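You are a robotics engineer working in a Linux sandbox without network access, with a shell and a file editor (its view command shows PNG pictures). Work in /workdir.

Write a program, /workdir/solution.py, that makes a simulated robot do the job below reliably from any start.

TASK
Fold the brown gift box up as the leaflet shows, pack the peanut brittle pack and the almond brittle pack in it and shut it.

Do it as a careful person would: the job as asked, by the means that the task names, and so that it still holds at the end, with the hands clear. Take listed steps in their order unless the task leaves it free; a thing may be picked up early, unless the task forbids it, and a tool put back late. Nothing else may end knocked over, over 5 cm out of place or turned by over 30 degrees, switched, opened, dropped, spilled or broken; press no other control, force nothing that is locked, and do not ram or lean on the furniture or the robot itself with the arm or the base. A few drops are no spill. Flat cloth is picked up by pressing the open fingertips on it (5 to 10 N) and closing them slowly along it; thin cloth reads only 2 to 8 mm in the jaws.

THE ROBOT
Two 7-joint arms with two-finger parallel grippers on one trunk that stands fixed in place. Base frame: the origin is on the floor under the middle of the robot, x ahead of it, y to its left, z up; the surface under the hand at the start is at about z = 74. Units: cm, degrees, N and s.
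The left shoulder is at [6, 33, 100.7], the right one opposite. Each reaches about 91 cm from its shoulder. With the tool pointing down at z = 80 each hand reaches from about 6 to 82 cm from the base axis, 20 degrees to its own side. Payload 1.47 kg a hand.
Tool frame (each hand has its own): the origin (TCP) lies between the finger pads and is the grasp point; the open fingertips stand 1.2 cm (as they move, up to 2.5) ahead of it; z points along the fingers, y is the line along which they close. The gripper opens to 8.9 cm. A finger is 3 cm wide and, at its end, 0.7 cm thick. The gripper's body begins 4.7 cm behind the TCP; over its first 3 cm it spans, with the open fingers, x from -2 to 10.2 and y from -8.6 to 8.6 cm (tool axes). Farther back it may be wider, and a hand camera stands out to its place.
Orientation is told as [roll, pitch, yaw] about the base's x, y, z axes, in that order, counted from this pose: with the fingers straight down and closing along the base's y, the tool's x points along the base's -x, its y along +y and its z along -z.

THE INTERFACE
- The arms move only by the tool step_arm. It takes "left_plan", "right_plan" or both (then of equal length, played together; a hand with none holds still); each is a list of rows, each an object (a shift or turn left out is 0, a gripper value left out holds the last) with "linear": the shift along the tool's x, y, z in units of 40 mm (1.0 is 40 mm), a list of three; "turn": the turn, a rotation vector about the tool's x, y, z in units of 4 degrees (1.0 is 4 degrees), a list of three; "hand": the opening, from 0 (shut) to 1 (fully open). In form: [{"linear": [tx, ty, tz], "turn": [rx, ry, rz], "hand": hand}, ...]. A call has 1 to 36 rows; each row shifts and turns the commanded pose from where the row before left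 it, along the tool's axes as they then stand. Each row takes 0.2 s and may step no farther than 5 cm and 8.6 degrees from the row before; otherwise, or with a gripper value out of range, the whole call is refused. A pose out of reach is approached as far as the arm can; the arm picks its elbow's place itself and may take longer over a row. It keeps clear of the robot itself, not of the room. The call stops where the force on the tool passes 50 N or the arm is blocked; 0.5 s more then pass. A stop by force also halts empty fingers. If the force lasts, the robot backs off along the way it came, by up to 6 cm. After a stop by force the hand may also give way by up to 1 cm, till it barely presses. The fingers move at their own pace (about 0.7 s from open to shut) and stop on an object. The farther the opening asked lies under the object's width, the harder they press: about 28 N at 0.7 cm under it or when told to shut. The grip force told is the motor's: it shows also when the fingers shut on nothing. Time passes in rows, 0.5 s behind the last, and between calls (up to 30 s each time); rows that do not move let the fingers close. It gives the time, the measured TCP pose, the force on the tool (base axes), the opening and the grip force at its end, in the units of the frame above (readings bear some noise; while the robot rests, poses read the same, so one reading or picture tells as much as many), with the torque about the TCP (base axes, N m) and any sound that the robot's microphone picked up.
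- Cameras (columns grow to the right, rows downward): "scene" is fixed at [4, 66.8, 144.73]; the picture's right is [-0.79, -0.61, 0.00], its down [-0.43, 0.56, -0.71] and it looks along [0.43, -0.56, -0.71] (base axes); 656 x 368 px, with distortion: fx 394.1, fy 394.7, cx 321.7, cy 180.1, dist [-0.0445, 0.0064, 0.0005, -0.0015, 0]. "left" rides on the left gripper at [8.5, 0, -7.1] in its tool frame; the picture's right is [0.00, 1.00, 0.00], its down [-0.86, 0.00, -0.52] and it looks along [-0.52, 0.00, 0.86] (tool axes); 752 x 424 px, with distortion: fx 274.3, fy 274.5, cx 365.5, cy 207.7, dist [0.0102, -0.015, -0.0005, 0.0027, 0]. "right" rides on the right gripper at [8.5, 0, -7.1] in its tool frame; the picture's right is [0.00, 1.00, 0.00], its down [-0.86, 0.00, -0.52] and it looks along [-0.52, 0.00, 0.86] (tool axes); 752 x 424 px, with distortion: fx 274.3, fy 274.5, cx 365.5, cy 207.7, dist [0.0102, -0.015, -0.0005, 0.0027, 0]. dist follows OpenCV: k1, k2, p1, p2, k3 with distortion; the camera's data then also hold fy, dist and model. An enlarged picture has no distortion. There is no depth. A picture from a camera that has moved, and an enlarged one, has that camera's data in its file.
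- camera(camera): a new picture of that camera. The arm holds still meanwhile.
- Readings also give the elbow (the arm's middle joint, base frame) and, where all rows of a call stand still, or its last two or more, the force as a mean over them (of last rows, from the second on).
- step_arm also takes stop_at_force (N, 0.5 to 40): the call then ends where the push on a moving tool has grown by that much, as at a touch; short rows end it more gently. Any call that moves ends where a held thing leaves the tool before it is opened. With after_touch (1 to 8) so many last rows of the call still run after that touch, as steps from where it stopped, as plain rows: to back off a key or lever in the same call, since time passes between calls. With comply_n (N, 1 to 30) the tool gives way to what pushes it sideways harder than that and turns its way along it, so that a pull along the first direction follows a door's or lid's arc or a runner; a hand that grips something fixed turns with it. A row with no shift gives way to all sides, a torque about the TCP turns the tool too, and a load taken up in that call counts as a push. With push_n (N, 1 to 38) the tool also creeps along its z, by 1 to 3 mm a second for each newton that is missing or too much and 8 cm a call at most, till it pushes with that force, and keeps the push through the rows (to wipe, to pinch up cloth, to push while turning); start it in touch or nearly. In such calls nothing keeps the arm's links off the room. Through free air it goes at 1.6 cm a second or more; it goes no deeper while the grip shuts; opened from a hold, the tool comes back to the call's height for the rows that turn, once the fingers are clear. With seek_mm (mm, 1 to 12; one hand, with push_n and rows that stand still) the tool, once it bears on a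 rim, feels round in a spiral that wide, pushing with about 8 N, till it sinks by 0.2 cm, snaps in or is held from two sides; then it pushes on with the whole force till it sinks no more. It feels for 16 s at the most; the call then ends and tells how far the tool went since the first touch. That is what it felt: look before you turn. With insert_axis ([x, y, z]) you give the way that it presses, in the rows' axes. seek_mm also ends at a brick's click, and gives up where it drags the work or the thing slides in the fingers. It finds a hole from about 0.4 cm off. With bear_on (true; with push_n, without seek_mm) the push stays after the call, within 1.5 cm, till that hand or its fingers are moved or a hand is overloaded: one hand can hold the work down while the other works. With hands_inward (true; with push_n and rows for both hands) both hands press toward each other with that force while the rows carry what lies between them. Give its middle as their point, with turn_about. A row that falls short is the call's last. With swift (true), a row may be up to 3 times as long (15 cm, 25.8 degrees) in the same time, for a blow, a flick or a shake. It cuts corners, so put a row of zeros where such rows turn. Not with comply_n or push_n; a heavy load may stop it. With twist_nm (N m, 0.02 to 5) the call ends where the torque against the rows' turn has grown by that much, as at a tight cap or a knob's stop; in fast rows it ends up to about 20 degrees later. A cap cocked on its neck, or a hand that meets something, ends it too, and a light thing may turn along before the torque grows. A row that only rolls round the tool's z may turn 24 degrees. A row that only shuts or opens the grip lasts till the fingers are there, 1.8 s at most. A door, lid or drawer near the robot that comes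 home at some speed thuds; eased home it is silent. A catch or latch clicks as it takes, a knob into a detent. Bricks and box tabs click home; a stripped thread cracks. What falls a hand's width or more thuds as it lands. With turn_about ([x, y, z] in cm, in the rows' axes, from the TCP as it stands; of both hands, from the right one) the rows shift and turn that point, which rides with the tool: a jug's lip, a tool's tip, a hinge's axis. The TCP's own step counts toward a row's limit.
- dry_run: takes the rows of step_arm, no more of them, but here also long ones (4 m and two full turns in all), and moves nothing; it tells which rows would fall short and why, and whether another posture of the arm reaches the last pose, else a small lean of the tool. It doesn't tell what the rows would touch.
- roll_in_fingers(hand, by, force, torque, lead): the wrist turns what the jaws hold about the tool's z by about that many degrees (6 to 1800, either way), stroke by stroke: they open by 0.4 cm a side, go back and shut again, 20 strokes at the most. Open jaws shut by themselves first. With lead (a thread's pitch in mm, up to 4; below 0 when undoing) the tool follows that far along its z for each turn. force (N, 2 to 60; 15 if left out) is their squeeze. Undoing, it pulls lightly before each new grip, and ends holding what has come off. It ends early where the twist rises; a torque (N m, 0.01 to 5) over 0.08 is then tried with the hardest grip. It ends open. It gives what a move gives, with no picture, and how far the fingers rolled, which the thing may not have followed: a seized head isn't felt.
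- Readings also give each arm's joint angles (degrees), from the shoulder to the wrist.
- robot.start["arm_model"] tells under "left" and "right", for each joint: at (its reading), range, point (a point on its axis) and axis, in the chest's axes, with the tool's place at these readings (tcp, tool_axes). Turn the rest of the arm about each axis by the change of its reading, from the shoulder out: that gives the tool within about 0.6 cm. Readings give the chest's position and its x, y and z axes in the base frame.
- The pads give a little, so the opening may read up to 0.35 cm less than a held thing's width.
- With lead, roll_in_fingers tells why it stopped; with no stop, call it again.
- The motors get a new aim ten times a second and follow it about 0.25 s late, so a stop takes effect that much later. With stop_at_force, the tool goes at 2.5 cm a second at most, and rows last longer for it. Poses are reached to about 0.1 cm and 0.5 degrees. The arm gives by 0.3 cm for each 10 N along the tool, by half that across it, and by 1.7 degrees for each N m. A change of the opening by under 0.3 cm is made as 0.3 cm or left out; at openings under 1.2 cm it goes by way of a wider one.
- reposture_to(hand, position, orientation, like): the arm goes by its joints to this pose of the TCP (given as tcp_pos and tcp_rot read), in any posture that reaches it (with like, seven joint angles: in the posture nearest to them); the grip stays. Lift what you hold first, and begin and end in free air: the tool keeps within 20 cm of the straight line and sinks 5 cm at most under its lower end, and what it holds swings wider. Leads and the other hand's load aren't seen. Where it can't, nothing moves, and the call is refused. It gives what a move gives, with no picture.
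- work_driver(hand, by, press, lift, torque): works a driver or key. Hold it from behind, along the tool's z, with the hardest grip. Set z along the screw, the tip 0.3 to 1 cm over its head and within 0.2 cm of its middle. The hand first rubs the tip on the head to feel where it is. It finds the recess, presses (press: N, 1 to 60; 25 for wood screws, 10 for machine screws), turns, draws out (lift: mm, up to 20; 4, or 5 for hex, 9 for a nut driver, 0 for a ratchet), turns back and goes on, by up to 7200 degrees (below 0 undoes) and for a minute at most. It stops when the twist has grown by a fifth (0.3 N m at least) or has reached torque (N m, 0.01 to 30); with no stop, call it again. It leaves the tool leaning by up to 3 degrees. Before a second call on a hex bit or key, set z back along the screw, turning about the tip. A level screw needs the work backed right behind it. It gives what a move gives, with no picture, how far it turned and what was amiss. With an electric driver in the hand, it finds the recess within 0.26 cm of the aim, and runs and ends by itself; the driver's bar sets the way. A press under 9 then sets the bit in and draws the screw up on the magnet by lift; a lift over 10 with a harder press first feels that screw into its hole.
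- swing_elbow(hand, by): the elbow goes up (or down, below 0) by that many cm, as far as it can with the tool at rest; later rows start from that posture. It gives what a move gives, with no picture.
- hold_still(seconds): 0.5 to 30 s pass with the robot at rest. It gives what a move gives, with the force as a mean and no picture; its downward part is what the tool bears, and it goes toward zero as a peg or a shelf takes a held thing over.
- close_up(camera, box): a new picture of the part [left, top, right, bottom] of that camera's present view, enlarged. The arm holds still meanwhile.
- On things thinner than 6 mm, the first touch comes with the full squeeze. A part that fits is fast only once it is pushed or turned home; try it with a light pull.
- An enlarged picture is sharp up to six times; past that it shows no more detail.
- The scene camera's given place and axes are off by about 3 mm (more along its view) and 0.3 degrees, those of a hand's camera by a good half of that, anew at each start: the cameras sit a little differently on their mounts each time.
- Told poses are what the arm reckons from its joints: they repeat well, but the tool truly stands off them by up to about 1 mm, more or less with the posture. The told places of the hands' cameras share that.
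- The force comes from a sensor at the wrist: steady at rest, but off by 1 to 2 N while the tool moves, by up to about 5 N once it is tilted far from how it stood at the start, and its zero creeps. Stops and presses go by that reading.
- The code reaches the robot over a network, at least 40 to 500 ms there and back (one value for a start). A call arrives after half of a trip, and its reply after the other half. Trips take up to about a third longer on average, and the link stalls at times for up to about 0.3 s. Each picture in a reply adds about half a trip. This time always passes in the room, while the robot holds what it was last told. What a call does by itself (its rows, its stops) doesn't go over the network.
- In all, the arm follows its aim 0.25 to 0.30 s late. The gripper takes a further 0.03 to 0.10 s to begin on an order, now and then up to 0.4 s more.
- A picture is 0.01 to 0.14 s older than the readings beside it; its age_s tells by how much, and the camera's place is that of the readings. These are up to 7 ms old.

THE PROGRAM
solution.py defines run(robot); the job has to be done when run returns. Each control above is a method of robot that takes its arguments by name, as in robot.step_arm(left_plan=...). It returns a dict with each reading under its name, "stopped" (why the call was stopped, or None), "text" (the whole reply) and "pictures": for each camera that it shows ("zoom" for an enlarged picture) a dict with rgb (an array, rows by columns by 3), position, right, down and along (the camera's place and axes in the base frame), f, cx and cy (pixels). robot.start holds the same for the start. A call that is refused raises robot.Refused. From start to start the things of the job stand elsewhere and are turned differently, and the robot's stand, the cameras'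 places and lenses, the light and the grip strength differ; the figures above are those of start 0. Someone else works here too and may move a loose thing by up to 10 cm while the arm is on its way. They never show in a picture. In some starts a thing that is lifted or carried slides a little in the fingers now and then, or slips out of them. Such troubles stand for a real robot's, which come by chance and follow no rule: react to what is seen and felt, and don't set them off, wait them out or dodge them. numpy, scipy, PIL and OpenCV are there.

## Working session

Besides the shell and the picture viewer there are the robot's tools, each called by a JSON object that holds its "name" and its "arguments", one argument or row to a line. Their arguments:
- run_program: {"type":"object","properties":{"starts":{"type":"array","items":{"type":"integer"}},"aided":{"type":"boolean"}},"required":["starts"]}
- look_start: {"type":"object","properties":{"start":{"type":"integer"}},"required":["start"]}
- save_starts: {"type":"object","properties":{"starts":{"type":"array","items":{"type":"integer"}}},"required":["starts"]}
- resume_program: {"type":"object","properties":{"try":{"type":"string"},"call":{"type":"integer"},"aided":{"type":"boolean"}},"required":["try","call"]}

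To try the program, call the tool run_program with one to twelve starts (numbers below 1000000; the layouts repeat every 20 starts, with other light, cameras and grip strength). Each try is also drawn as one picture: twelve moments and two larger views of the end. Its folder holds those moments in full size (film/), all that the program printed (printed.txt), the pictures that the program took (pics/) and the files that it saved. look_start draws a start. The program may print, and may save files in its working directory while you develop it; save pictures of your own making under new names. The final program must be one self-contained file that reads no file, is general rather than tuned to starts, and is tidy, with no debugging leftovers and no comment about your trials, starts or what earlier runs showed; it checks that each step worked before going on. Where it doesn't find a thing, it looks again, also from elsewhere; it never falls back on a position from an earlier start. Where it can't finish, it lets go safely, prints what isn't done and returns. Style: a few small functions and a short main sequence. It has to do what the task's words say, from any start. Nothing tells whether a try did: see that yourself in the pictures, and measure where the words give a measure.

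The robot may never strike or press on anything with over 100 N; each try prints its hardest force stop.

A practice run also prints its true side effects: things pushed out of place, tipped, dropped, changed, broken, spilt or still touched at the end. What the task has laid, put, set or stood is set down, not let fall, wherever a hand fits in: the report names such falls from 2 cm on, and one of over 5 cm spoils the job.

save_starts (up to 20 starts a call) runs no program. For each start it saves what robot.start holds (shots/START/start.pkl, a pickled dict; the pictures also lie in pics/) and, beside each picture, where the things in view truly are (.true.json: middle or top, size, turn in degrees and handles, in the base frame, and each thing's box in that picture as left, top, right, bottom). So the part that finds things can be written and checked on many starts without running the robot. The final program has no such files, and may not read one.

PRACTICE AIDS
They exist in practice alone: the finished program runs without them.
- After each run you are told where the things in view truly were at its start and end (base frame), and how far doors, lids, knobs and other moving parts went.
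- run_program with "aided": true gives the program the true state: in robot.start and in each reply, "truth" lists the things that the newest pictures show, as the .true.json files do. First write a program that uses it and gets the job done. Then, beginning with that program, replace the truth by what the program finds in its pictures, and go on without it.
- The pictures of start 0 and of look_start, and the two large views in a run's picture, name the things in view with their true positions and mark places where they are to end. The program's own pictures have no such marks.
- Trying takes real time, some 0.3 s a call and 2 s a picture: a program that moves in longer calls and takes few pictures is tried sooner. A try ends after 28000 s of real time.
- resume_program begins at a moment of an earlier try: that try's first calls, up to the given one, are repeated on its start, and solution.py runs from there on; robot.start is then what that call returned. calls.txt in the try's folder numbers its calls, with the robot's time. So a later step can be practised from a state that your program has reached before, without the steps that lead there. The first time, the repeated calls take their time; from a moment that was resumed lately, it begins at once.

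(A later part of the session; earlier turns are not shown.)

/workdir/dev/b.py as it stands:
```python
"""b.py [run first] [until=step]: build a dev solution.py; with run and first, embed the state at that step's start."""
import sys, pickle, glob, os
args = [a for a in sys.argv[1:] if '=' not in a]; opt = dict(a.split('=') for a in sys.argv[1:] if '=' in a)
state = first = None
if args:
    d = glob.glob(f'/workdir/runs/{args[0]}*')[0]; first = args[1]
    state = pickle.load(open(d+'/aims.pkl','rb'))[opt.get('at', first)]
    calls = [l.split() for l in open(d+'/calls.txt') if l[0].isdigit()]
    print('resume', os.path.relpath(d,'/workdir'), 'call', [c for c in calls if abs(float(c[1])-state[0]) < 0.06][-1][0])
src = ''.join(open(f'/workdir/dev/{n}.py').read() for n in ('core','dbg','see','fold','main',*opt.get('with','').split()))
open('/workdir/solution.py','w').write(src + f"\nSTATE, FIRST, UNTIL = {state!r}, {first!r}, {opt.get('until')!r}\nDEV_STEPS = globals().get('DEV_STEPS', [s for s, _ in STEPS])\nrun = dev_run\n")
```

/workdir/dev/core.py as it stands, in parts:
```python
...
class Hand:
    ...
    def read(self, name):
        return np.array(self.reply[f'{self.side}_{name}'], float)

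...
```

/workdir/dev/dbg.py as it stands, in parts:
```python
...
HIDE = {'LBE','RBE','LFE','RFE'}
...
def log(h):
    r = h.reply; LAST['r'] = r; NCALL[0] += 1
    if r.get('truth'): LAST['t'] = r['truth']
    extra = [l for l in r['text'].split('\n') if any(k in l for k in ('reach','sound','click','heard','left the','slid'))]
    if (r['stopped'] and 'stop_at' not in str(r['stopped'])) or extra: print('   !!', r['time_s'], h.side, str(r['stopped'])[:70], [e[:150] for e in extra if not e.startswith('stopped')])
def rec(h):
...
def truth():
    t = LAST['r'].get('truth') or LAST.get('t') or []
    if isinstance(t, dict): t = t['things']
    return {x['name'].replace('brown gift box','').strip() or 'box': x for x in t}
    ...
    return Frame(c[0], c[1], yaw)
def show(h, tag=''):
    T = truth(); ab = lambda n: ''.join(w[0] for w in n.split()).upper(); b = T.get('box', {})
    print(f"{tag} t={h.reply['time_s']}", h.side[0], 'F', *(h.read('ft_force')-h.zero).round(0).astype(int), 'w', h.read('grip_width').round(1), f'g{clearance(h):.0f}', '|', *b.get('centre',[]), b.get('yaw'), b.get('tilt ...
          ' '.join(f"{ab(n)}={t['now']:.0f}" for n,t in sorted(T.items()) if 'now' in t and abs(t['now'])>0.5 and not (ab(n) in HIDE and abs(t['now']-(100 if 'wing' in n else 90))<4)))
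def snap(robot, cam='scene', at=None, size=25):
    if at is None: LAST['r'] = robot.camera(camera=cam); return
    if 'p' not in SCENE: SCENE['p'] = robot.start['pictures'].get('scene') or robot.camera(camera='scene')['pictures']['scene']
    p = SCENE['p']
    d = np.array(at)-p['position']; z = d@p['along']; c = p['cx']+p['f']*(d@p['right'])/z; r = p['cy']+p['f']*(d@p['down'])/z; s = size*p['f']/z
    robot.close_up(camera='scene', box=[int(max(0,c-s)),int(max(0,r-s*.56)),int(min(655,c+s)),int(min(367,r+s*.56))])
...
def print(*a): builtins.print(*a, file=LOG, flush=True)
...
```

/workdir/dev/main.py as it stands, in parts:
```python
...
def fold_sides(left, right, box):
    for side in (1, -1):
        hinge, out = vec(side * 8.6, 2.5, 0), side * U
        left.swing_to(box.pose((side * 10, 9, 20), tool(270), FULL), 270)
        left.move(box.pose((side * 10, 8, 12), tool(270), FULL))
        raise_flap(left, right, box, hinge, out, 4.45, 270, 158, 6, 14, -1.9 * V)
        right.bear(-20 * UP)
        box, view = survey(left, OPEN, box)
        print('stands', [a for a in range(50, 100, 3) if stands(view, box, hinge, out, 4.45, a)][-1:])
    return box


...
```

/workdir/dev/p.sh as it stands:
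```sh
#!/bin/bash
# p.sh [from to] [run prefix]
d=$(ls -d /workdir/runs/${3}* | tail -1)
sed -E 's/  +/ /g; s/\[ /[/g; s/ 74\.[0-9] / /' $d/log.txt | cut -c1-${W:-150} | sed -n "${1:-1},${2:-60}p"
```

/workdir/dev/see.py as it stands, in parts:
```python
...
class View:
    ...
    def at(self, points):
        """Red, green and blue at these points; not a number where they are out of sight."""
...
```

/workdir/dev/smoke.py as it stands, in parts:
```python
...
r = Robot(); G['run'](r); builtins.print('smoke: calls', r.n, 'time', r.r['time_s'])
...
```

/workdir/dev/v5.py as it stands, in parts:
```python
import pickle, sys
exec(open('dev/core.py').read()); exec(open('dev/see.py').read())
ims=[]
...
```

{"name": "run_program", "arguments": {
  "starts": [4,10],
  "aided": true
}}

```text
start 4: the program ran to its end; ended at 452 s after 276 calls; force stops 0; side effects: gift box lid is still touched; picture: runs/065_start4/film.png
truly, at the start (base frame, cm): brown gift box middle [48.0, 19.1, 74.1], turned 3.0 degrees; peanut brittle pack middle [43.7, -24.6, 75.7], turned 22.0 degrees; brown gift box inside top [48.0, 19.2, 74.3], turned 3.0 degrees; almond brittle pack middle [52.4, -21.2, 75.7], turned 22.0 degrees; brittle board middle [48.1, -22.9, 74.4], turned 22.0 degrees; brown gift box left side middle [37.1, 18.5, 74.1], turned to 0.0 degrees (shut 90.0, open 0.0); brown gift box front wall middle [48.5, 9.2, 74.1], turned to -0.0 degrees (shut 90.0, open 0.0); brown gift box left front ear middle [37.6, 8.4, 74.1], turned to -0.0 degrees (shut 90.0, open 0.0); brown gift box wall top middle [48.6, 6.6, 74.1], turned to -0.0 degrees (shut 90.0, open 0.0); brown gift box back wall middle [47.5, 29.0, 74.1], turned to -0.0 degrees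 (shut 90.0, open 0.0); brown gift box left back ear middle [36.6, 28.4, 74.1], turned to 0.0 degrees (shut 90.0, open 0.0); brown gift box inner wall middle [48.8, 4.0, 74.1], turned to 0.0 degrees (shut 90.0, open 0.0); brown gift box right side middle [58.9, 19.6, 74.1], turned to 0.0 degrees (shut 90.0, open 0.0); brown gift box right front ear middle [59.4, 9.5, 74.1], turned to -0.0 degrees (shut 90.0, open 0.0); brown gift box right back ear middle [58.4, 29.5, 74.1], turned to 0.0 degrees (shut 90.0, open 0.0); brown gift box lid middle [47.0, 38.4, 74.1], turned to 0.0 degrees (shut 90.0, open 0.0)
truly, at the end (base frame, cm): brown gift box middle [46.1, 12.0, 74.2], turned 0.0 degrees; brown gift box inside top [46.1, 12.2, 74.3], turned 0.0 degrees; almond brittle pack middle [52.4, -21.2, 75.7], turned 22.0 degrees; brown gift box lid middle [46.1, 31.4, 74.1], turned to -0.0 degrees (shut 90.0, open 0.0); brown gift box lid flap middle [46.0, 40.3, 74.2], turned to 1.4 degrees (shut 90.0, open 0.0); brown gift box left lid wing middle [36.1, 31.6, 74.1], turned to 0.0 degrees (shut 90.0, open 0.0); brown gift box right lid wing middle [56.0, 31.7, 74.1], turned to 0.0 degrees (shut 90.0, open 0.0); brown gift box wall top middle [46.1, 4.7, 78.7], turned to 90.1 degrees (shut 90.0, open 0.0); brown gift box front wall middle [46.1, 4.4, 76.4], turned to 89.3 degrees (shut 90.0, open 0.0); brown gift box inner wall middle [46.1, 5.1, 76.4], turned to 89.0 degrees (shut 90.0, open 0.0); brown gift box back wall middle [46.1, 22.0, 74.1], turned to -0.0 degrees (shut 90.0, open 0.0); brown gift box left back ear middle [39.9, 19.4, 76.4], turned to 89.5 degrees (shut 90.0, open 0.0); brown gift box right back ear middle [52.2, 19.4, 76.4], turned to 89.5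 degrees (shut 90.0, open 0.0); brown gift box right side middle [54.8, 12.1, 76.4], turned to 89.3 degrees (shut 90.0, open 0.0); brown gift box left side middle [37.4, 12.0, 76.4], turned to 89.3 degrees (shut 90.0, open 0.0); brittle board middle [48.1, -22.9, 74.4], turned 22.0 degrees
truly, parts that move: brown gift box left side turns from 90 (shut) to 0 (open) degrees: 0 at the start, 0 to 144.3 on the way, 89.3 at the end; brown gift box front wall turns from 90 (shut) to 0 (open) degrees: -0 at the start, -0 to 90.6 on the way, 89.3 at the end; brown gift box left front ear turns from 90 (shut) to 0 (open) degrees: -0 at the start, -23.1 to 156.7 on the way, 89.6 at the end; brown gift box wall top turns from 90 (shut) to 0 (open) degrees: -0 at the start, -0 to 98.3 on the way, 90.1 at the end; brown gift box back wall turns from 90 (shut) to 0 (open) degrees: -0 at the start, -0.3 to 89.9 on the way, -0 at the end; brown gift box left back ear turns from 90 (shut) to 0 (open) degrees: 0 at the start, -23 to 156.9 on the way, 89.5 at the end; brown gift box inner wall turns from 90 (shut) to 0 (open) degrees: 0 at the start, 0 to 108.9 on the way, 89 at the end; brown gift box right side turns from 90 (shut) to 0 (open) degrees: 0 at the start, 0 to 140.4 on the way, 89.3 at the end
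solution.py:314: RuntimeWarning: Mean of empty slice
  return np.nanmean(colour(*self.at(points)))

start 10: the program ran to its end; ended at 540 s after 288 calls; force stops 0; side effects: gift box inner is still touched; picture: runs/065_start10/film.png
truly, at the start (base frame, cm): brown gift box middle [46.4, 16.8, 74.1], turned -144.0 degrees; peanut brittle pack middle [46.9, -26.1, 75.7], turned -92.0 degrees; brown gift box inside top [46.5, 16.7, 74.3], turned -144.0 degrees; almond brittle pack middle [46.6, -35.5, 75.7], turned -92.0 degrees; brown gift box front wall middle [40.6, 24.8, 74.1], turned to -0.0 degrees (shut 90.0, open 0.0); brown gift box wall top middle [39.1, 26.9, 74.1], turned to -0.0 degrees (shut 90.0, open 0.0); brittle board middle [46.7, -30.8, 74.4], turned -92.0 degrees; brown gift box inner wall middle [37.6, 29.0, 74.1], turned to 0.0 degrees (shut 90.0, open 0.0); brown gift box right front ear middle [31.6, 18.6, 74.1], turned to -0.0 degrees (shut 90.0, open 0.0); brown gift box right side middle [37.6, 10.4, 74.1], turned to 0.0 degrees (shut 90.0, open 0.0); brown gift box right lid wing middle [49.9, -4.9, 74.1], turned to 0.0 degrees (shut 90.0, open 0.0); brown gift box left front ear middle [49.3, 31.4, 74.1], turned to -0.0 degrees (shut 90.0, open 0.0); brown gift box left side middle [55.3, 23.2, 74.1], turned to 0.0 degrees (shut 90.0, open 0.0); brown gift box back wall middle [52.2, 8.8, 74.1], turned to -0.0 degrees (shut 90.0, open 0.0); brown gift box right back ear middle [43.4, 2.4, 74.1], turned to 0.0 degrees (shut 90.0, open 0.0); brown gift box left back ear middle [61.0, 15.2, 74.1], turned to 0.0 degrees (shut 90.0, open 0.0)
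truly, at the end (base frame, cm): brown gift box middle [46.0, 12.7, 74.2], turned 0.0 degrees; peanut brittle pack middle [46.9, -26.1, 75.7], turned -92.0 degrees; brown gift box inside top [46.0, 12.9, 74.3], turned 0.0 degrees; almond brittle pack middle [46.6, -35.5, 75.7], turned -92.0 degrees; brown gift box inner wall middle [46.0, 2.2, 76.9], turned to 84.3 degrees (shut 90.0, open 0.0); brown gift box wall top middle [46.0, 0.5, 75.4], turned to 49.9 degrees (shut 90.0, open 0.0); brown gift box front wall middle [46.0, 2.8, 74.6], turned to 12.1 degrees (shut 90.0, open 0.0); brown gift box right front ear middle [52.2, 5.4, 76.8], turned to 89.6 degrees (shut 90.0, open 0.0); brown gift box left front ear middle [40.0, 5.4, 76.7], turned to 90.6 degrees (shut 90.0, open 0.0); brown gift box right side middle [55.0, 12.7, 76.4], turned to 81.3 degrees (shut 90.0, open 0.0); brown gift box left side middle [37.1, 12.7, 76.4], turned to 84.7 degrees (shut 90.0, open 0.0); brown gift box right back ear middle [52.5, 20.1, 76.8], turned to 88.3 degrees (shut 90.0, open 0.0); brown gift box left back ear middle [39.7, 20.3, 76.6], turned to 83.3 degrees (shut 90.0, open 0.0); brown gift box back wall middle [46.0, 22.6, 74.2], turned to -0.1 degrees (shut 90.0, open 0.0); brown gift box lid middle [46.0, 32.0, 74.1], turned to 0.1 degrees (shut 90.0, open 0.0); brown gift box left lid wing middle [36.1, 32.3, 74.2], turned to 0.0 degrees (shut 90.0, open 0.0)
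truly, parts that move: brown gift box front wall turns from 90 (shut) to 0 (open) degrees: -0 at the start, -0 to 90.9 on the way, 12.1 at the end; brown gift box wall top turns from 90 (shut) to 0 (open) degrees: -0 at the start, -0 to 82.3 on the way, 49.9 at the end; brown gift box inner wall turns from 90 (shut) to 0 (open) degrees: 0 at the start, 0 to 121.9 on the way, 84.3 at the end; brown gift box right front ear turns from 90 (shut) to 0 (open) degrees: -0 at the start, -8.3 to 155.8 on the way, 89.6 at the end; brown gift box right side turns from 90 (shut) to 0 (open) degrees: 0 at the start, 0 to 138.4 on the way, 81.3 at the end; brown gift box right lid wing turns from 90 (shut) to 0 (open) degrees: 0 at the start, 0 to 0 on the way, 0 at the end; brown gift box left front ear turns from 90 (shut) to 0 (open) degrees: -0 at the start, -22.1 to 157.6 on the way, 90.6 at the end; brown gift box left side turns from 90 (shut) to 0 (open) degrees: 0 at the start, 0 to 144 on the way, 84.7 at the end
solution.py:314: RuntimeWarning: Mean of empty slice
  return np.nanmean(colour(*self.at(points)))
FAILED slide_tray Trouble('the box could not be held down')
```

```bash
cd /workdir; dev/p.sh 1 170 065_start4
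```

```text
== lay_out 0.0 None
 search [48.18 19.23] 3.0 0.85 0.93
 refit [-0.31 -0.37] -0.1 0.87
 refit [-0.02 0.01] -0.0 0.87
camera [-0.12 0.19 -0.07]
 refit [-0.15 -0.17] -0.0 0.88
 refit [-0. -0.03] 0.0 0.78
pinned t=36.2 r F 0 2 30 w 6.4 g8 | 48.0 19.1 3.0 
 refit [-0. -0.01] -0.0 0.77
== fold_sides 36.2 [48.02 19.05 2.94]
brace t=44.2 r F -6 1 36 w 6.3 g13 | 48.0 19.1 3.0 
table t=51.2 l F 0 0 2 w 8.9 g2 | 48.0 19.1 3.0 
edge t=53.8 l F 7 0 -1 w 8.9 g2 | 48.0 19.1 3.0 RS=2
bear t=57.6 l F 14 0 2 w 8.9 g2 | 48.0 19.1 3.0 
 edge off [0.01 0.05 -0.11] level -0.09999999999999432
flick t=60.0 l F 14 1 4 w 8.9 g2 | 48.0 19.1 3.0 RS=33
off t=61.1 l F 0 0 0 w 8.9 g2 | 48.0 19.1 3.0 RS=12
under t=65.4 l F 5 0 2 w 4.5 g5 | 48.0 19.1 3.0 RS=67
held t=73.6 l F 3 0 9 w 4.5 g4 | 48.0 19.1 3.0 RBE=-12 RFE=-12 RS=140
back t=76.8 l F 0 0 0 w 4.4 g8 | 48.0 19.1 3.0 RS=82
 refit [-0.01 0.08] 0.2 0.72
stands [77]
brace t=92.5 r F 5 0 34 w 6.4 g13 | 48.0 19.1 3.0 RS=82
table t=99.6 l F -1 1 5 w 8.9 g2 | 48.0 19.1 3.0 RS=82
edge t=102.2 l F -6 -1 6 w 8.9 g2 | 48.0 19.1 3.0 RS=82
bear t=104.7 l F -14 0 2 w 8.9 g2 | 48.0 19.1 3.0 RS=82
 edge off [-0.01 -0.04 -0.07] level -0.060000000000002274
flick t=107.1 l F -13 1 2 w 8.9 g2 | 48.0 19.1 3.0 LS=32 RS=82
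off t=108.1 l F 0 0 0 w 8.8 g2 | 48.0 19.1 3.0 LS=10 RS=82
under t=112.4 l F -5 -1 2 w 4.5 g4 | 48.0 19.1 3.0 LS=69 RS=82
held t=120.6 l F -9 1 15 w 4.6 g4 | 48.0 19.1 3.0 LBE=-23 LFE=-23 LS=144 RS=82
back t=123.5 l F 0 0 0 w 4.4 g7 | 48.0 19.1 3.0 LBE=-9 LFE=-9 LS=84 RS=82
 refit [0.03 -0.1 ] -0.2 0.74
stands [80]
== fold_ears 129.7 [48.05 19.03 2.96]
round t=140.1 l F 0 1 0 w 5.8 g9 | 48.0 19.1 3.0 LBE=-9 LFE=-9 LS=84 RBE=120 RS=84
squeeze t=141.7 l F 1 1 -1 w 2.2 g7 | 48.0 19.1 3.0 LBE=-9 LFE=-9 LS=84 RBE=157 RS=89
held t=145.2 l F 0 0 -1 w 2.2 g7 | 48.0 19.1 3.0 LBE=-9 LFE=-9 LS=84 RBE=157 RS=89
rest t=147.4 l F 0 0 0 w 5.8 g12 | 48.0 19.1 3.0 LBE=-9 LFE=-9 LS=84 RS=79
round t=155.1 l F 0 1 0 w 5.8 g9 | 48.0 19.1 3.0 LBE=118 LFE=-9 LS=85 RS=79
squeeze t=156.7 l F -1 0 0 w 2.2 g7 | 48.0 19.1 3.0 LBE=157 LFE=-9 LS=88 RS=79
held t=160.3 l F 0 0 0 w 2.2 g7 | 48.0 19.1 3.0 LBE=157 LFE=-9 LS=88 RS=79
rest t=162.5 l F 0 0 0 w 5.8 g12 | 48.0 19.1 3.0 LFE=-9 LS=81 RS=79
pinned t=171.3 l F 1 -1 19 w 6.0 g5 | 48.0 19.1 3.0 LBE=85 LFE=-9 LS=81 RS=79
 !! 175.1 right stopped in row 3 (right hand): the held thing left the tool; the comma []
round t=187.5 r F 0 0 0 w 5.8 g9 | 48.0 19.1 3.0 LBE=85 LFE=-9 LS=81 RFE=118 RS=82
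squeeze t=189.9 r F 1 1 0 w 2.1 g7 | 48.0 19.1 3.0 LBE=85 LFE=-9 LS=81 RFE=158 RS=89
held t=193.4 r F 1 0 -1 w 2.1 g7 | 48.0 19.1 3.0 LBE=85 LFE=-9 LS=81 RFE=158 RS=89
rest t=195.7 r F 0 0 -1 w 5.8 g12 | 48.0 19.1 3.0 LBE=85 LFE=-9 LS=81 RS=79
round t=203.6 r F 0 0 0 w 5.8 g9 | 48.0 19.0 3.0 LBE=85 LFE=117 LS=85 RS=79
squeeze t=205.2 r F 0 1 0 w 2.2 g7 | 48.0 19.0 3.0 LBE=85 LFE=157 LS=88 RS=79
held t=208.8 r F 0 0 0 w 2.2 g7 | 48.1 19.0 3.0 LBE=85 LFE=156 LS=88 RS=79
rest t=211.1 r F 0 1 -1 w 5.8 g12 | 48.1 19.0 3.0 LBE=85 LS=81 RS=79
nudged t=216.3 r F 1 1 -1 w 4.4 g9 | 48.1 19.0 3.0 LBE=85 LS=81 RS=82
nudged t=221.6 r F 1 1 -1 w 4.4 g9 | 48.1 19.0 3.0 LBE=85 LS=85 RS=82
== fold_front 221.6 [48.05 19.03 2.96]
brace t=227.6 l F -1 6 35 w 6.4 g17 | 48.1 19.0 3.0 LBE=84 LS=85 RS=82
table t=234.5 r F 1 0 3 w 8.9 g10 | 48.1 19.0 3.0 LBE=84 LS=85 RS=82
edge t=237.0 r F 0 -6 4 w 8.9 g10 | 48.1 19.0 3.0 LBE=84 LS=85 RS=82
bear t=238.6 r F 2 -14 2 w 8.9 g9 | 48.1 19.0 3.0 LBE=84 LS=85 RS=82
 edge off [0.07 -0.2 -0.07] level -0.0799999999999983
flick t=241.0 r F 3 -13 6 w 8.9 g9 | 48.1 19.0 2.0 IW=25 LBE=84 LS=85 RS=82 WT=18
off t=242.2 r F 0 0 0 w 8.9 g11 | 48.1 19.0 2.0 FW=1 IW=7 LBE=84 LS=85 RS=82 WT=3
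raised t=249.7 r F 0 -2 1 w 4.4 g7 | 48.1 19.0 2.0 FW=91 IW=12 LBE=84 LS=85 RS=82 WT=8
front t=253.6 r F 0 0 0 w 4.4 g14 | 48.1 19.0 2.0 FW=46 IW=9 LBE=84 LS=85 RS=82 WT=5
tipped t=267.4 r F 1 2 5 w 0.0 g9 | 48.1 19.0 2.0 FW=87 IW=23 LBE=84 LS=84 RFE=94 RS=83 WT=62
level t=270.4 r F 1 0 17 w 0.0 g9 | 48.1 19.0 2.0 FW=85 IW=14 LBE=84 LS=87 RS=87 WT=81
level t=273.2 r F -1 -2 30 w 0.0 g9 | 48.1 19.0 2.0 FW=83 IW=8 LBE=84 LS=90 RS=90 WT=95
swung t=277.8 r F 0 2 3 w 0.0 g5 | 48.1 19.0 2.0 FW=91 IW=51 LBE=84 LS=90 RS=90 WT=98
off t=279.3 r F 0 0 0 w 0.0 g6 | 48.1 19.0 2.0 FW=51 IW=23 LBE=84 LS=85 RS=82 WT=55
5.0,10.0,20,7.0 t=282.8 r F 0 0 0 w 7.0 g11 | 48.1 19.0 2.0 FW=51 IW=23 LBE=84 LS=85 RS=82 WT=55
4.5,3.0,35,7.0 t=284.1 r F -1 -1 0 w 7.0 g10 | 48.1 19.0 2.0 FW=51 IW=23 LBE=84 LS=85 RS=82 WT=55
2.3,3.3,35,7.0 t=286.5 r F 0 -1 0 w 7.0 g8 | 48.1 19.0 2.0 FW=56 IW=23 LBE=84 LS=85 RS=82 WT=55
0.2,3.7,35,7.0 t=287.9 r F 1 -2 0 w 7.0 g7 | 48.1 19.0 2.0 FW=86 IW=23 LBE=84 LS=85 RS=82 WT=54
0.2,3.7,35,4.4 t=289.1 r F 0 -2 0 w 4.5 g8 | 48.1 19.0 2.0 FW=87 IW=23 LBE=84 LS=85 RS=82 WT=52
0.2,3.7,15,4.1 t=290.9 r F 1 0 1 w 4.1 g7 | 48.1 19.0 2.0 FW=89 IW=29 LBE=84 LFE=95 LS=85 RFE=96 RS=85 WT=65
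0.2,3.4,0,4.1 t=292.4 r F 1 0 2 w 4.1 g6 | 48.1 19.0 2.0 FW=90 IW=34 LBE=84 LFE=94 LS=88 RFE=94 RS=88 WT=79
0.2,2.3,0,3.6 t=294.4 r F 2 0 3 w 3.5 g6 | 48.1 19.0 2.0 FW=90 IW=40 LBE=84 LS=89 RS=89 WT=90
 !! 296.2 right stopped in row 4 (right hand): the held thing left the tool; the comma []
0.2,1.3,0,3.1 t=298.7 r F 3 -2 4 w 3.1 g6 | 48.2 18.9 2.0 FW=91 IW=46 LBE=84 LS=90 RS=90 WT=97
0.2,0.6,0,2.6 t=300.4 r F 2 -2 4 w 2.8 g7 | 48.2 18.9 2.0 FW=90 IW=56 LBE=84 LS=90 RS=90 WT=98
0.2,0.6,0,2.0 t=302.0 r F 2 0 2 w 2.4 g7 | 48.2 18.9 2.0 FW=89 IW=66 LBE=84 LS=90 RS=90 WT=94
0.2,0.6,0,1.4 t=303.5 r F 3 0 4 w 2.0 g8 | 48.2 18.9 2.0 FW=89 IW=83 LBE=84 LS=89 RS=89 WT=82
0.2,0.6,0,0.5 t=305.6 r F 4 2 3 w 1.0 g8 | 48.2 18.9 2.0 FW=90 IW=109 LBE=84 LS=88 RS=88 WT=71
open t=308.0 r F 1 1 0 w 3.6 g7 | 48.2 18.9 2.0 FW=90 IW=102 LBE=84 LS=88 RS=88 WT=77
up t=309.3 r F 1 1 0 w 3.6 g10 | 48.2 18.9 2.0 FW=90 IW=101 LBE=84 LS=89 RS=88 WT=78
 !! 318.8 right None ['heard: click, click']
press t=320.6 r F 0 0 19 w 0.0 g9 | 48.2 18.9 2.0 FW=90 IW=93 LBE=84 LS=89 RS=89 WT=86
press t=322.2 r F 1 0 29 w 0.0 g9 | 48.2 18.9 2.0 FW=90 IW=88 LBE=84 LS=89 RS=89 WT=91
top 4.762486757270869
== slide_tray 325.3 [48.05 19.03 2.96]
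pinch t=330.4 r F -1 -3 1 w 1.0 g8 | 48.2 18.9 2.0 FW=90 IW=89 LBE=84 LS=89 RS=89 WT=91
 !! 333.1 left stopped in row 2 (left hand): the held thing left the tool; the comman []
slid t=339.8 r F 0 0 0 w 1.0 g24 | 46.0 12.1 0.0 FW=90 IW=89 LBE=84 LS=89 RS=89 WT=91
 refit [0.09 0.13] 0.3 0.79
 refit [-0. -0.01] -0.0 0.72
pinned t=357.6 r F 0 0 18 w 6.2 g9 | 46.0 12.1 0.0 FW=89 IW=89 LBE=84 LS=89 RS=89 WT=90
 refit [-0.01 -0.01] -0.0 0.73
== fold_back 357.6 [46.08 12.14 0.26]
table t=369.9 l F -1 0 4 w 0.0 g34 | 46.0 12.1 0.0 FW=89 IW=89 LBE=84 LS=89 RS=89 WT=90
near t=372.1 l F 0 2 3 w 0.0 g31 | 46.0 12.1 0.0 FW=89 IW=89 LS=89 RS=89 WT=90
edge t=376.8 l F -1 7 4 w 0.0 g30 | 46.0 12.1 0.0 FW=89 IW=89 LS=89 RS=89 WT=90
slack [-0.2 -0.21]
bend10 t=378.4 l F 0 6 0 w 0.0 g30 | 46.0 12.0 0.0 FW=89 IW=89 LS=89 L=5 RS=89 WT=90
bend20 t=380.0 l F 0 9 2 w 0.0 g29 | 46.0 12.0 0.0 FW=89 IW=89 LS=89 L=11 LF=1 RS=89 WT=90
bend30 t=381.5 l F -1 9 3 w 0.0 g28 | 46.0 12.0 0.0 FW=90 IW=89 LS=89 L=26 LF=3 RS=89 WT=90
bend40 t=383.1 l F -1 8 5 w 0.0 g27 | 46.0 12.0 0.0 FW=90 IW=89 LS=89 L=38 LF=3 RS=89 WT=90
off t=385.5 l F 0 0 0 w 0.0 g36 | 46.0 12.0 0.0 FW=90 IW=89 LBE=84 LS=89 L=9 LF=1 RS=89 WT=90
under t=390.3 l F 0 0 0 w 0.0 g35 | 46.0 11.9 0.0 FW=90 IW=89 LS=89 L=18 LF=1 RS=89 WT=90
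polar18 t=391.7 l F 0 0 -1 w 0.0 g34 | 46.0 11.9 0.0 FW=90 IW=89 LS=89 L=23 LF=1 RS=89 WT=90
polar39 t=393.7 l F 0 0 -1 w 0.0 g32 | 46.0 11.9 0.0 3 FW=90 IW=89 LS=89 L=32 LF=1 RS=89 WT=90
polar60 t=395.8 l F 0 1 -1 w 0.0 g28 | 46.1 11.9 0.0 4 FW=90 IW=89 LS=89 L=40 LF=2 RS=89 WT=90
polar81 t=398.0 l F 0 1 -1 w 0.0 g21 | 46.1 12.0 0.0 3 FW=90 IW=89 LS=89 L=44 LF=2 RS=89 WT=90
polar102 t=400.2 l F 0 1 0 w 0.0 g14 | 46.1 12.0 0.0 2 FW=90 IW=89 LS=89 L=44 LF=2 RS=89 WT=90
polar124 t=402.6 l F 0 0 1 w 0.0 g7 | 46.1 12.0 0.0 BW=90 FW=89 IW=89 LS=89 L=43 LF=2 RS=89 WT=90
held t=406.1 l F 0 0 0 w 0.0 g7 | 46.1 12.0 0.0 BW=90 FW=89 IW=89 LS=89 L=43 LF=2 RS=89 WT=90
away t=411.1 l F 0 0 0 w 0.0 g37 | 46.1 12.0 0.0 FW=89 IW=89 LS=89 L=21 LF=2 RS=89 WT=90
== lay_back 411.1 [46.08 12.14 0.26]
inside t=415.1 l F 0 0 0 w 0.0 g15 | 46.1 12.0 0.0 FW=89 IW=89 LS=89 L=21 LF=2 RS=89 WT=90
back70 t=416.4 l F 0 0 0 w 0.0 g18 | 46.1 12.0 0.0 BW=44 FW=89 IW=89 LS=89 L=21 LF=2 RS=89 WT=90
back50 t=418.0 l F 0 0 0 w 0.0 g20 | 46.1 12.0 0.0 BW=36 FW=89 IW=89 LS=89 L=19 LF=2 RS=89 WT=90
back30 t=419.6 l F 0 0 0 w 0.0 g22 | 46.1 12.0 0.0 BW=20 FW=89 IW=89 LS=89 L=14 LF=1 RS=89 WT=90
back15 t=421.0 l F 0 0 0 w 0.0 g23 | 46.1 12.0 0.0 BW=6 FW=89 IW=89 LS=89 L=13 LF=1 RS=89 WT=90
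back5 t=423.0 l F 0 0 0 w 0.0 g24 | 46.1 12.0 0.0 FW=89 IW=89 LS=89 L=8 LF=1 RS=89 WT=90
touch t=434.4 l F -1 0 4 w 0.0 g24 | 46.1 12.0 0.0 FW=89 IW=89 LS=89 LF=1 RS=89 WT=90
flat t=438.2 l F 0 0 13 w 0.0 g24 | 46.1 12.0 0.0 FW=89 IW=89 LS=89 LF=1 RS=89 WT=90
 !! 445.6 right stopped in row 4 (right hand): the held thing left the tool; the comma []
 !! 449.3 right stopped in row 3 (right hand): the held thing left the tool; the comma []
free t=452.4 r F 0 0 0 w 6.0 g27 | 46.1 12.0 0.0 FW=89 IW=89 LF=1 WT=90
== fold_flaps 452.4 [46.08 12.14 0.26]
```

```bash
cd /workdir; dev/p.sh 1 200 065_start10 | grep -E "^(dragged|camera|== fold_sides|stands| edge off|back|nudged)" | cut -c1-110; dev/p.sh 1 200 065_start10 | sed -n '/== fold_front/,/^top/p' | sed -E 's/ t=[0-9.]+//; s/ g[0-9]+ \|/|/; s/ [LR]BE=[0-9]+//g' | cut -c1-120
```

```text
dragged t=37.6 l F -6 0 12 w 9.0 g33 | 42.5 20.1 -94.0 
dragged t=68.6 l F -5 0 12 w 9.0 g32 | 41.7 17.9 -48.0 
dragged t=102.5 l F -5 0 12 w 9.0 g30 | 44.7 17.4 -7.0 
dragged t=123.5 l F -3 -1 7 w 9.0 g30 | 48.2 17.8 1.0 
camera [0.1 0.06 0.06]
== fold_sides 161.9 [48.2 17.72 1.18]
 edge off [-0.1 -0.03 -0.13] level -0.04000000000000625
back t=210.2 l F 0 0 0 w 4.4 g8 | 48.2 17.8 2.0 RBE=-1 RFE=-1 RS=81
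stands [77]
 edge off [-0.1 0.01 -0.14] level -0.09999999999999432
back t=264.4 l F 0 0 0 w 4.4 g7 | 48.2 17.8 2.0 LBE=-8 LFE=-8 LS=123 RBE=-1 RFE=-1 RS=81
stands [83]
nudged t=372.4 r F -1 0 0 w 4.4 g9 | 48.2 17.7 0.0 LBE=83 LS=80 RS=81
nudged t=378.3 r F 0 -1 0 w 4.4 g8 | 48.3 17.7 0.0 LBE=83 LS=85 RS=81
 edge off [0.13 -0.17 -0.06] level -0.06999999999999318
== fold_front 378.3 [48.15 17.74 1.14]
brace l F 0 6 36 w 6.4| 48.3 17.7 0.0 LS=85 RS=80
table r F -1 0 2 w 8.9| 48.3 17.7 0.0 LS=85 RS=80
edge r F -1 -6 2 w 8.9| 48.3 17.7 0.0 LS=85 RS=80
bear r F -1 -14 4 w 8.9| 48.3 17.7 0.0 LS=85 RS=80
 edge off [0.13 -0.17 -0.06] level -0.06999999999999318
flick r F 0 -14 7 w 8.9| 48.3 17.7 0.0 IW=25 LS=85 RS=80 WT=18
off r F 0 0 0 w 8.9| 48.3 17.7 0.0 IW=8 LS=85 RS=80 WT=4
raised r F 1 -2 1 w 4.5| 48.3 17.7 0.0 FW=90 IW=12 LS=85 RS=80 WT=9
front r F 0 0 0 w 4.4| 48.3 17.7 0.0 FW=47 IW=9 LS=85 RS=80 WT=6
tipped r F 0 2 8 w 0.0| 48.3 17.7 0.0 FW=90 IW=36 LS=84 RFE=96 RS=80 WT=41
level r F 1 1 17 w 0.0| 48.3 17.7 0.0 FW=89 IW=48 LS=84 RS=81 WT=43
level r F 1 1 28 w 0.0| 48.3 17.7 0.0 FW=91 IW=40 LFE=95 LS=84 RFE=97 RS=82 WT=50
swung r F -1 5 10 w 0.0| 48.3 17.7 0.0 FW=88 IW=100 LS=85 RS=84 WT=41
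off r F 0 0 0 w 0.0| 48.3 17.7 0.0 FW=52 IW=50 LS=85 RS=85 WT=26
5.0,10.0,20,7.0 r F 0 0 0 w 7.0| 48.3 17.7 0.0 FW=52 IW=50 LS=85 RS=85 WT=26
4.5,3.0,35,7.0 r F 1 1 0 w 7.0| 48.3 17.7 -1.0 FW=52 IW=50 LS=85 RS=85 WT=26
2.3,3.3,35,7.0 r F 0 -1 0 w 7.0| 48.3 17.7 -1.0 FW=55 IW=50 LS=85 RS=85 WT=26
0.2,3.7,35,7.0 r F 1 -2 0 w 7.1| 48.3 17.8 -1.0 FW=85 IW=50 LS=85 RS=85 WT=26
0.2,3.7,35,4.4 r F 0 -1 1 w 4.4| 48.3 17.8 -1.0 FW=87 IW=51 LS=85 RS=85 WT=26
0.2,3.7,15,4.1 r F 0 -1 1 w 4.2| 48.3 17.8 -1.0 FW=88 IW=66 LS=85 RS=85 WT=34
0.2,3.4,0,4.1 r F -1 -2 1 w 4.0| 48.3 17.8 -1.0 FW=90 IW=79 LS=85 RS=85 WT=39
 !! 461.0 right stopped in row 4 (right hand): the held thing left the tool; the comma []
0.2,2.3,0,3.6 r F 0 -4 4 w 3.6| 48.3 17.8 -1.0 FW=91 IW=89 LS=85 RS=85 WT=43
0.2,1.3,0,3.1 r F -2 -2 0 w 3.3| 48.3 17.8 -1.0 FW=89 IW=104 LS=85 RS=85 WT=41
0.2,0.6,0,2.6 r F -3 -4 5 w 2.8| 48.3 17.8 -1.0 FW=89 IW=110 LS=86 RS=86 WT=43
0.2,0.6,0,2.0 r F 0 0 0 w 2.2| 48.3 17.8 -1.0 FW=90 IW=115 LS=87 RS=87 WT=47
0.2,0.6,0,1.4 r F -1 0 0 w 1.6| 48.3 17.8 -1.0 FW=90 IW=122 LS=87 RS=87 WT=49
0.2,0.6,0,0.5 r F 0 4 0 w 1.0| 48.3 17.8 -1.0 FW=91 IW=121 LS=88 RS=88 WT=58
open r F 0 2 0 w 3.5| 48.3 17.8 -1.0 FW=89 IW=112 LS=88 RS=88 WT=48
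up r F 0 -1 -1 w 3.5| 48.3 17.8 -1.0 FW=52 IW=70 LS=85 RS=82 WT=30
press r F -1 -1 20 w 0.0| 48.3 17.8 -1.0 FW=49 IW=90 LS=90 RS=90 WT=35
press r F 0 0 30 w 0.0| 48.3 17.8 -1.0 FW=49 IW=90 LS=90 RS=90 WT=35
top 4.742486757270875
```

```bash
cd /workdir; python3 - <<'E'
s=open('dev/dbg.py').read()
a=s.index('def show('); b=s.index('def snap(')
s=s[:a]+'''SEEN = {}
def show(h, tag=''):
    """Force, width, and those truths that changed since the last line."""
    T = truth(); ab = lambda n: ''.join(w[0] for w in n.split()).upper()
    now = {ab(n): round(t['now']) for n, t in T.items() if 'now' in t}
    for n, k in (('box', 'box'), ('peanut brittle pack', 'P'), ('almond brittle pack', 'A')):
        if n in T: now[k] = ','.join(f'{x:g}' for x in (*T[n]['centre'][:2 + (n != 'box')], T[n]['yaw'], *([T[n]['tilt']] if T[n].get('tilt') else [])))
    new = {k: v for k, v in sorted(now.items()) if SEEN.get(k, 0) != v and not (k in HIDE and abs(SEEN.get(k, 0) - v) < 4)}; SEEN.update(new)
    print(tag, h.side[0], *(h.read('ft_force')-h.zero).round(0).astype(int), 'w' + str(h.read('grip_width').round(1)), '|', ' '.join(f'{k}={v}' for k, v in new.items()))
'''+s[b:]
s=s.replace("    if (r['stopped'] and 'stop_at' not in str(r['stopped'])) or extra: print(","    extra = [e for e in extra if not e.startswith('stopped')]\n    if (r['stopped'] and 'stop_at' not in str(r['stopped']) and 'left the tool' not in str(r['stopped'])) or extra: print(")
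open('dev/dbg.py','w').write(s)
s=open('dev/main.py').read()
s=s.replace("4.45, 270, 158, 6, 14","4.45, 270, 174, 6, 14")
open('dev/main.py','w').write(s)
s=open('dev/see.py').read()
s=s.replace("        return np.nanmean(colour(*self.at(points)))","        seen = colour(*self.at(points))\n        return np.nansum(seen) / max(np.isfinite(seen).sum(), 1)")
open('dev/see.py','w').write(s)
s=open('dev/fold.py').read()
for t in ('brace','table','edge','bear'): s=s.replace(f"; show(holder,'{t}')","").replace(f"; show(hand,'{t}')","")
open('dev/fold.py','w').write(s)
E
python3 dev/b.py 065_start10 fold_sides until=fold_front; python3 dev/smoke.py
```

```text
resume runs/065_start10 call 84
smoke: calls 220 time 284.4
```

{"name": "resume_program", "arguments": {
  "try": "runs/065_start10",
  "call": 84,
  "aided": true
}}

```text
start 10: the program ran to its end; ended at 496 s after 173 calls; force stops 0; side effects: gift box is still touched; picture: runs/066_start10/film.png
truly, at the start (base frame, cm): brown gift box middle [46.4, 16.8, 74.1], turned -144.0 degrees; peanut brittle pack middle [46.9, -26.1, 75.7], turned -92.0 degrees; brown gift box inside top [46.5, 16.7, 74.3], turned -144.0 degrees; almond brittle pack middle [46.6, -35.5, 75.7], turned -92.0 degrees; brown gift box front wall middle [40.6, 24.8, 74.1], turned to -0.0 degrees (shut 90.0, open 0.0); brown gift box wall top middle [39.1, 26.9, 74.1], turned to -0.0 degrees (shut 90.0, open 0.0); brittle board middle [46.7, -30.8, 74.4], turned -92.0 degrees; brown gift box inner wall middle [37.6, 29.0, 74.1], turned to 0.0 degrees (shut 90.0, open 0.0); brown gift box right front ear middle [31.6, 18.6, 74.1], turned to -0.0 degrees (shut 90.0, open 0.0); brown gift box right side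 middle [37.6, 10.4, 74.1], turned to 0.0 degrees (shut 90.0, open 0.0); brown gift box right lid wing middle [49.9, -4.9, 74.1], turned to 0.0 degrees (shut 90.0, open 0.0); brown gift box left front ear middle [49.3, 31.4, 74.1], turned to -0.0 degrees (shut 90.0, open 0.0); brown gift box left side middle [55.3, 23.2, 74.1], turned to 0.0 degrees (shut 90.0, open 0.0); brown gift box back wall middle [52.2, 8.8, 74.1], turned to -0.0 degrees (shut 90.0, open 0.0); brown gift box right back ear middle [43.4, 2.4, 74.1], turned to 0.0 degrees (shut 90.0, open 0.0); brown gift box left back ear middle [61.0, 15.2, 74.1], turned to 0.0 degrees (shut 90.0, open 0.0)
truly, at the end (base frame, cm): brown gift box middle [48.2, 17.8, 74.1], turned 1.0 degrees; peanut brittle pack middle [46.9, -26.1, 75.7], turned -92.0 degrees; brown gift box inside top [48.2, 17.9, 74.3], turned 1.0 degrees; almond brittle pack middle [46.6, -35.5, 75.7], turned -92.0 degrees; brown gift box back wall middle [48.1, 27.7, 74.1], turned to 0.0 degrees (shut 90.0, open 0.0); brown gift box inner wall middle [48.3, 9.0, 79.3], turned to 43.7 degrees (shut 90.0, open 0.0); brown gift box right back ear middle [54.4, 25.4, 76.6], turned to 83.9 degrees (shut 90.0, open 0.0); brown gift box wall top middle [48.3, 7.1, 77.8], turned to 57.4 degrees (shut 90.0, open 0.0); brown gift box front wall middle [48.3, 8.5, 75.8], turned to 46.4 degrees (shut 90.0, open 0.0); brown gift box left side middle [39.3, 17.7, 76.4], turned to 84.2 degrees (shut 90.0, open 0.0); brown gift box right side middle [57.0, 17.9, 76.4], turned to 85.1 degrees (shut 90.0, open 0.0); brown gift box right front ear middle [54.2, 10.5, 76.6], turned to 90.8 degrees (shut 90.0, open 0.0); brown gift box left back ear middle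 [37.8, 27.1, 76.2], turned to -33.7 degrees (shut 90.0, open 0.0); brown gift box left front ear middle [37.5, 8.2, 76.2], turned to -43.0 degrees (shut 90.0, open 0.0); brown gift box lid middle [47.9, 37.1, 74.1], turned to -0.0 degrees (shut 90.0, open 0.0); brown gift box left lid wing middle [38.0, 37.3, 74.2], turned to 0.0 degrees (shut 90.0, open 0.0)
truly, parts that move: brown gift box front wall turns from 90 (shut) to 0 (open) degrees: -0 at the start, -0 to 89.7 on the way, 46.4 at the end; brown gift box wall top turns from 90 (shut) to 0 (open) degrees: -0 at the start, -0 to 98.3 on the way, 57.4 at the end; brown gift box inner wall turns from 90 (shut) to 0 (open) degrees: 0 at the start, 0 to 84.6 on the way, 43.7 at the end; brown gift box right front ear turns from 90 (shut) to 0 (open) degrees: -0 at the start, -25.1 to 157.8 on the way, 90.8 at the end; brown gift box right side turns from 90 (shut) to 0 (open) degrees: 0 at the start, 0 to 145.2 on the way, 85.1 at the end; brown gift box right lid wing turns from 90 (shut) to 0 (open) degrees: 0 at the start, 0 to 0 on the way, 0 at the end; brown gift box left front ear turns from 90 (shut) to 0 (open) degrees: -0 at the start, -77.1 to 0.1 on the way, -43 at the end; brown gift box left side turns from 90 (shut) to 0 (open) degrees: 0 at the start, 0 to 160.3 on the way, 84.2 at the end
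```

```bash
cd /workdir; dev/p.sh 1 100
```

```text
== fold_sides 161.9 [48.2 17.72 1.18]
 edge off [-0.12 -0.07 -0.17] level -0.0799999999999983
flick l 14 0 3 w8.9 | A=46.6,-35.5,75.7,-92 P=46.9,-26.1,75.7,-92 RS=32 box=48.2,17.8,2
off l 0 0 0 w8.9 | RS=11
under l 7 0 3 w4.6 | RS=60
held l 4 1 12 w4.6 | RBE=-25 RFE=-25 RS=145
back l 0 0 0 w4.4 | RBE=-10 RFE=-10 RS=85
 refit [-0.01 0.01] 0.2 0.73
stands [80]
 edge off [-0.12 0.05 -0.13] level -0.13000000000000966
flick l -13 -2 2 w8.9 | LS=32
off l 0 0 0 w8.8 | LS=10
under l -5 -1 2 w4.5 | LS=69
held l -8 3 17 w4.7 | LBE=-77 LFE=-77 LS=160
back l 0 0 0 w4.4 | LBE=-43 LFE=-43 LS=128
 refit [-0.06 -0.02] -0.1 0.73
stands [98]
== fold_ears 268.9 [48.12 17.71 1.21]
round l 0 1 0 w5.8 | LS=94 RBE=118 RS=86
squeeze l 0 0 0 w2.2 | RBE=157 RS=88
held l 0 0 -1 w2.2 | 
rest l 0 0 0 w5.8 | RBE=90 RS=82
round l 0 0 0 w5.8 | LBE=-34 box=48.2,17.7,2
squeeze l 0 0 0 w2.2 | 
held l 0 0 0 w2.2 | 
rest l 0 0 0 w5.8 | box=48.2,17.8,2
pinned l 0 0 20 w6.2 | RBE=84 box=48.2,17.7,2
round r -1 -1 0 w5.7 | RFE=118 RS=86 box=48.2,17.7,1
squeeze r 2 -2 0 w2.1 | RFE=158 RS=92
held r 2 -2 0 w2.1 | 
rest r 0 0 0 w5.8 | RFE=91 RS=82
round r 0 -1 0 w5.8 | LFE=-34 LS=86
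squeeze r 0 0 0 w2.2 | LS=90
held r -1 0 0 w2.2 | 
rest r 0 0 0 w5.8 | 
nudged r -1 -1 0 w4.4 | RS=85
nudged r 0 -1 0 w4.4 | LS=93
== fold_front 377.8 [48.12 17.71 1.21]
 edge off [0.11 -0.22 -0.09] level -0.10999999999999943
flick r 0 -13 7 w8.9 | IW=28 WT=17 box=48.2,17.6,1
off r 0 0 0 w8.9 | IW=8 WT=2
raised r 0 -5 0 w4.5 | FW=89 IW=14 LFE=-72 LS=92 WT=10
front r 0 0 0 w4.4 | FW=46 IW=11 LFE=-43 LS=87 WT=4
tipped r 0 2 4 w0.0 | FW=84 IW=26 LFE=-49 LS=84 WT=62
level r 1 -1 16 w0.0 | FW=79 IW=15 LFE=-43 RS=88 WT=86
level r 1 -1 28 w0.0 | FW=78 IW=9 RS=90 WT=96
swung r 1 4 2 w0.0 | FW=88 IW=51 LFE=-58 WT=98
off r 0 0 0 w0.0 | FW=50 IW=23 LFE=-43 RS=85 WT=55
5.0,10.0,20,7.0 r 0 0 0 w7.0 | 
4.5,3.0,35,7.0 r 0 1 0 w7.0 | 
2.3,3.3,35,7.0 r 0 -1 0 w7.0 | FW=57
0.2,3.7,35,7.0 r -1 -3 1 w7.1 | FW=85 LFE=-51 box=48.2,17.7,1
0.2,3.7,35,4.4 r 0 -2 1 w4.4 | FW=86 LFE=-56 WT=54
0.2,3.7,15,4.1 r 0 -4 0 w3.9 | FW=87 IW=28 RS=86 WT=70
0.2,3.4,0,4.1 r -1 -5 3 w4.1 | FW=88 IW=33 RS=88 WT=82
0.2,2.3,0,3.6 r -1 -2 3 w3.6 | FW=89 IW=37 LFE=-63 LS=85 RS=90 WT=93 box=48.2,17.8,1
0.2,1.3,0,3.1 r 1 -2 4 w3.0 | IW=46 WT=98
0.2,0.6,0,2.6 r 0 -3 6 w2.5 | IW=58
0.2,0.6,0,2.0 r 2 1 3 w2.4 | IW=62 WT=97
0.2,0.6,0,1.4 r 3 4 2 w2.2 | FW=88 IW=71 WT=90
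0.2,0.6,0,0.5 r 3 7 1 w1.9 | IW=85 LS=84 WT=81
open r 0 2 1 w3.6 | IW=74 LFE=-56 WT=80 box=48.2,17.7,1
up r 0 0 0 w3.5 | FW=51 IW=44 LFE=-43 RS=85 WT=57
press r 1 1 19 w0.0 | FW=47 IW=55 RS=90 WT=68 box=48.2,17.8,1
press r 0 0 30 w0.0 | RS=91
top 4.75248675727088
== slide_tray 495.7 [48.12 17.71 1.21]
```

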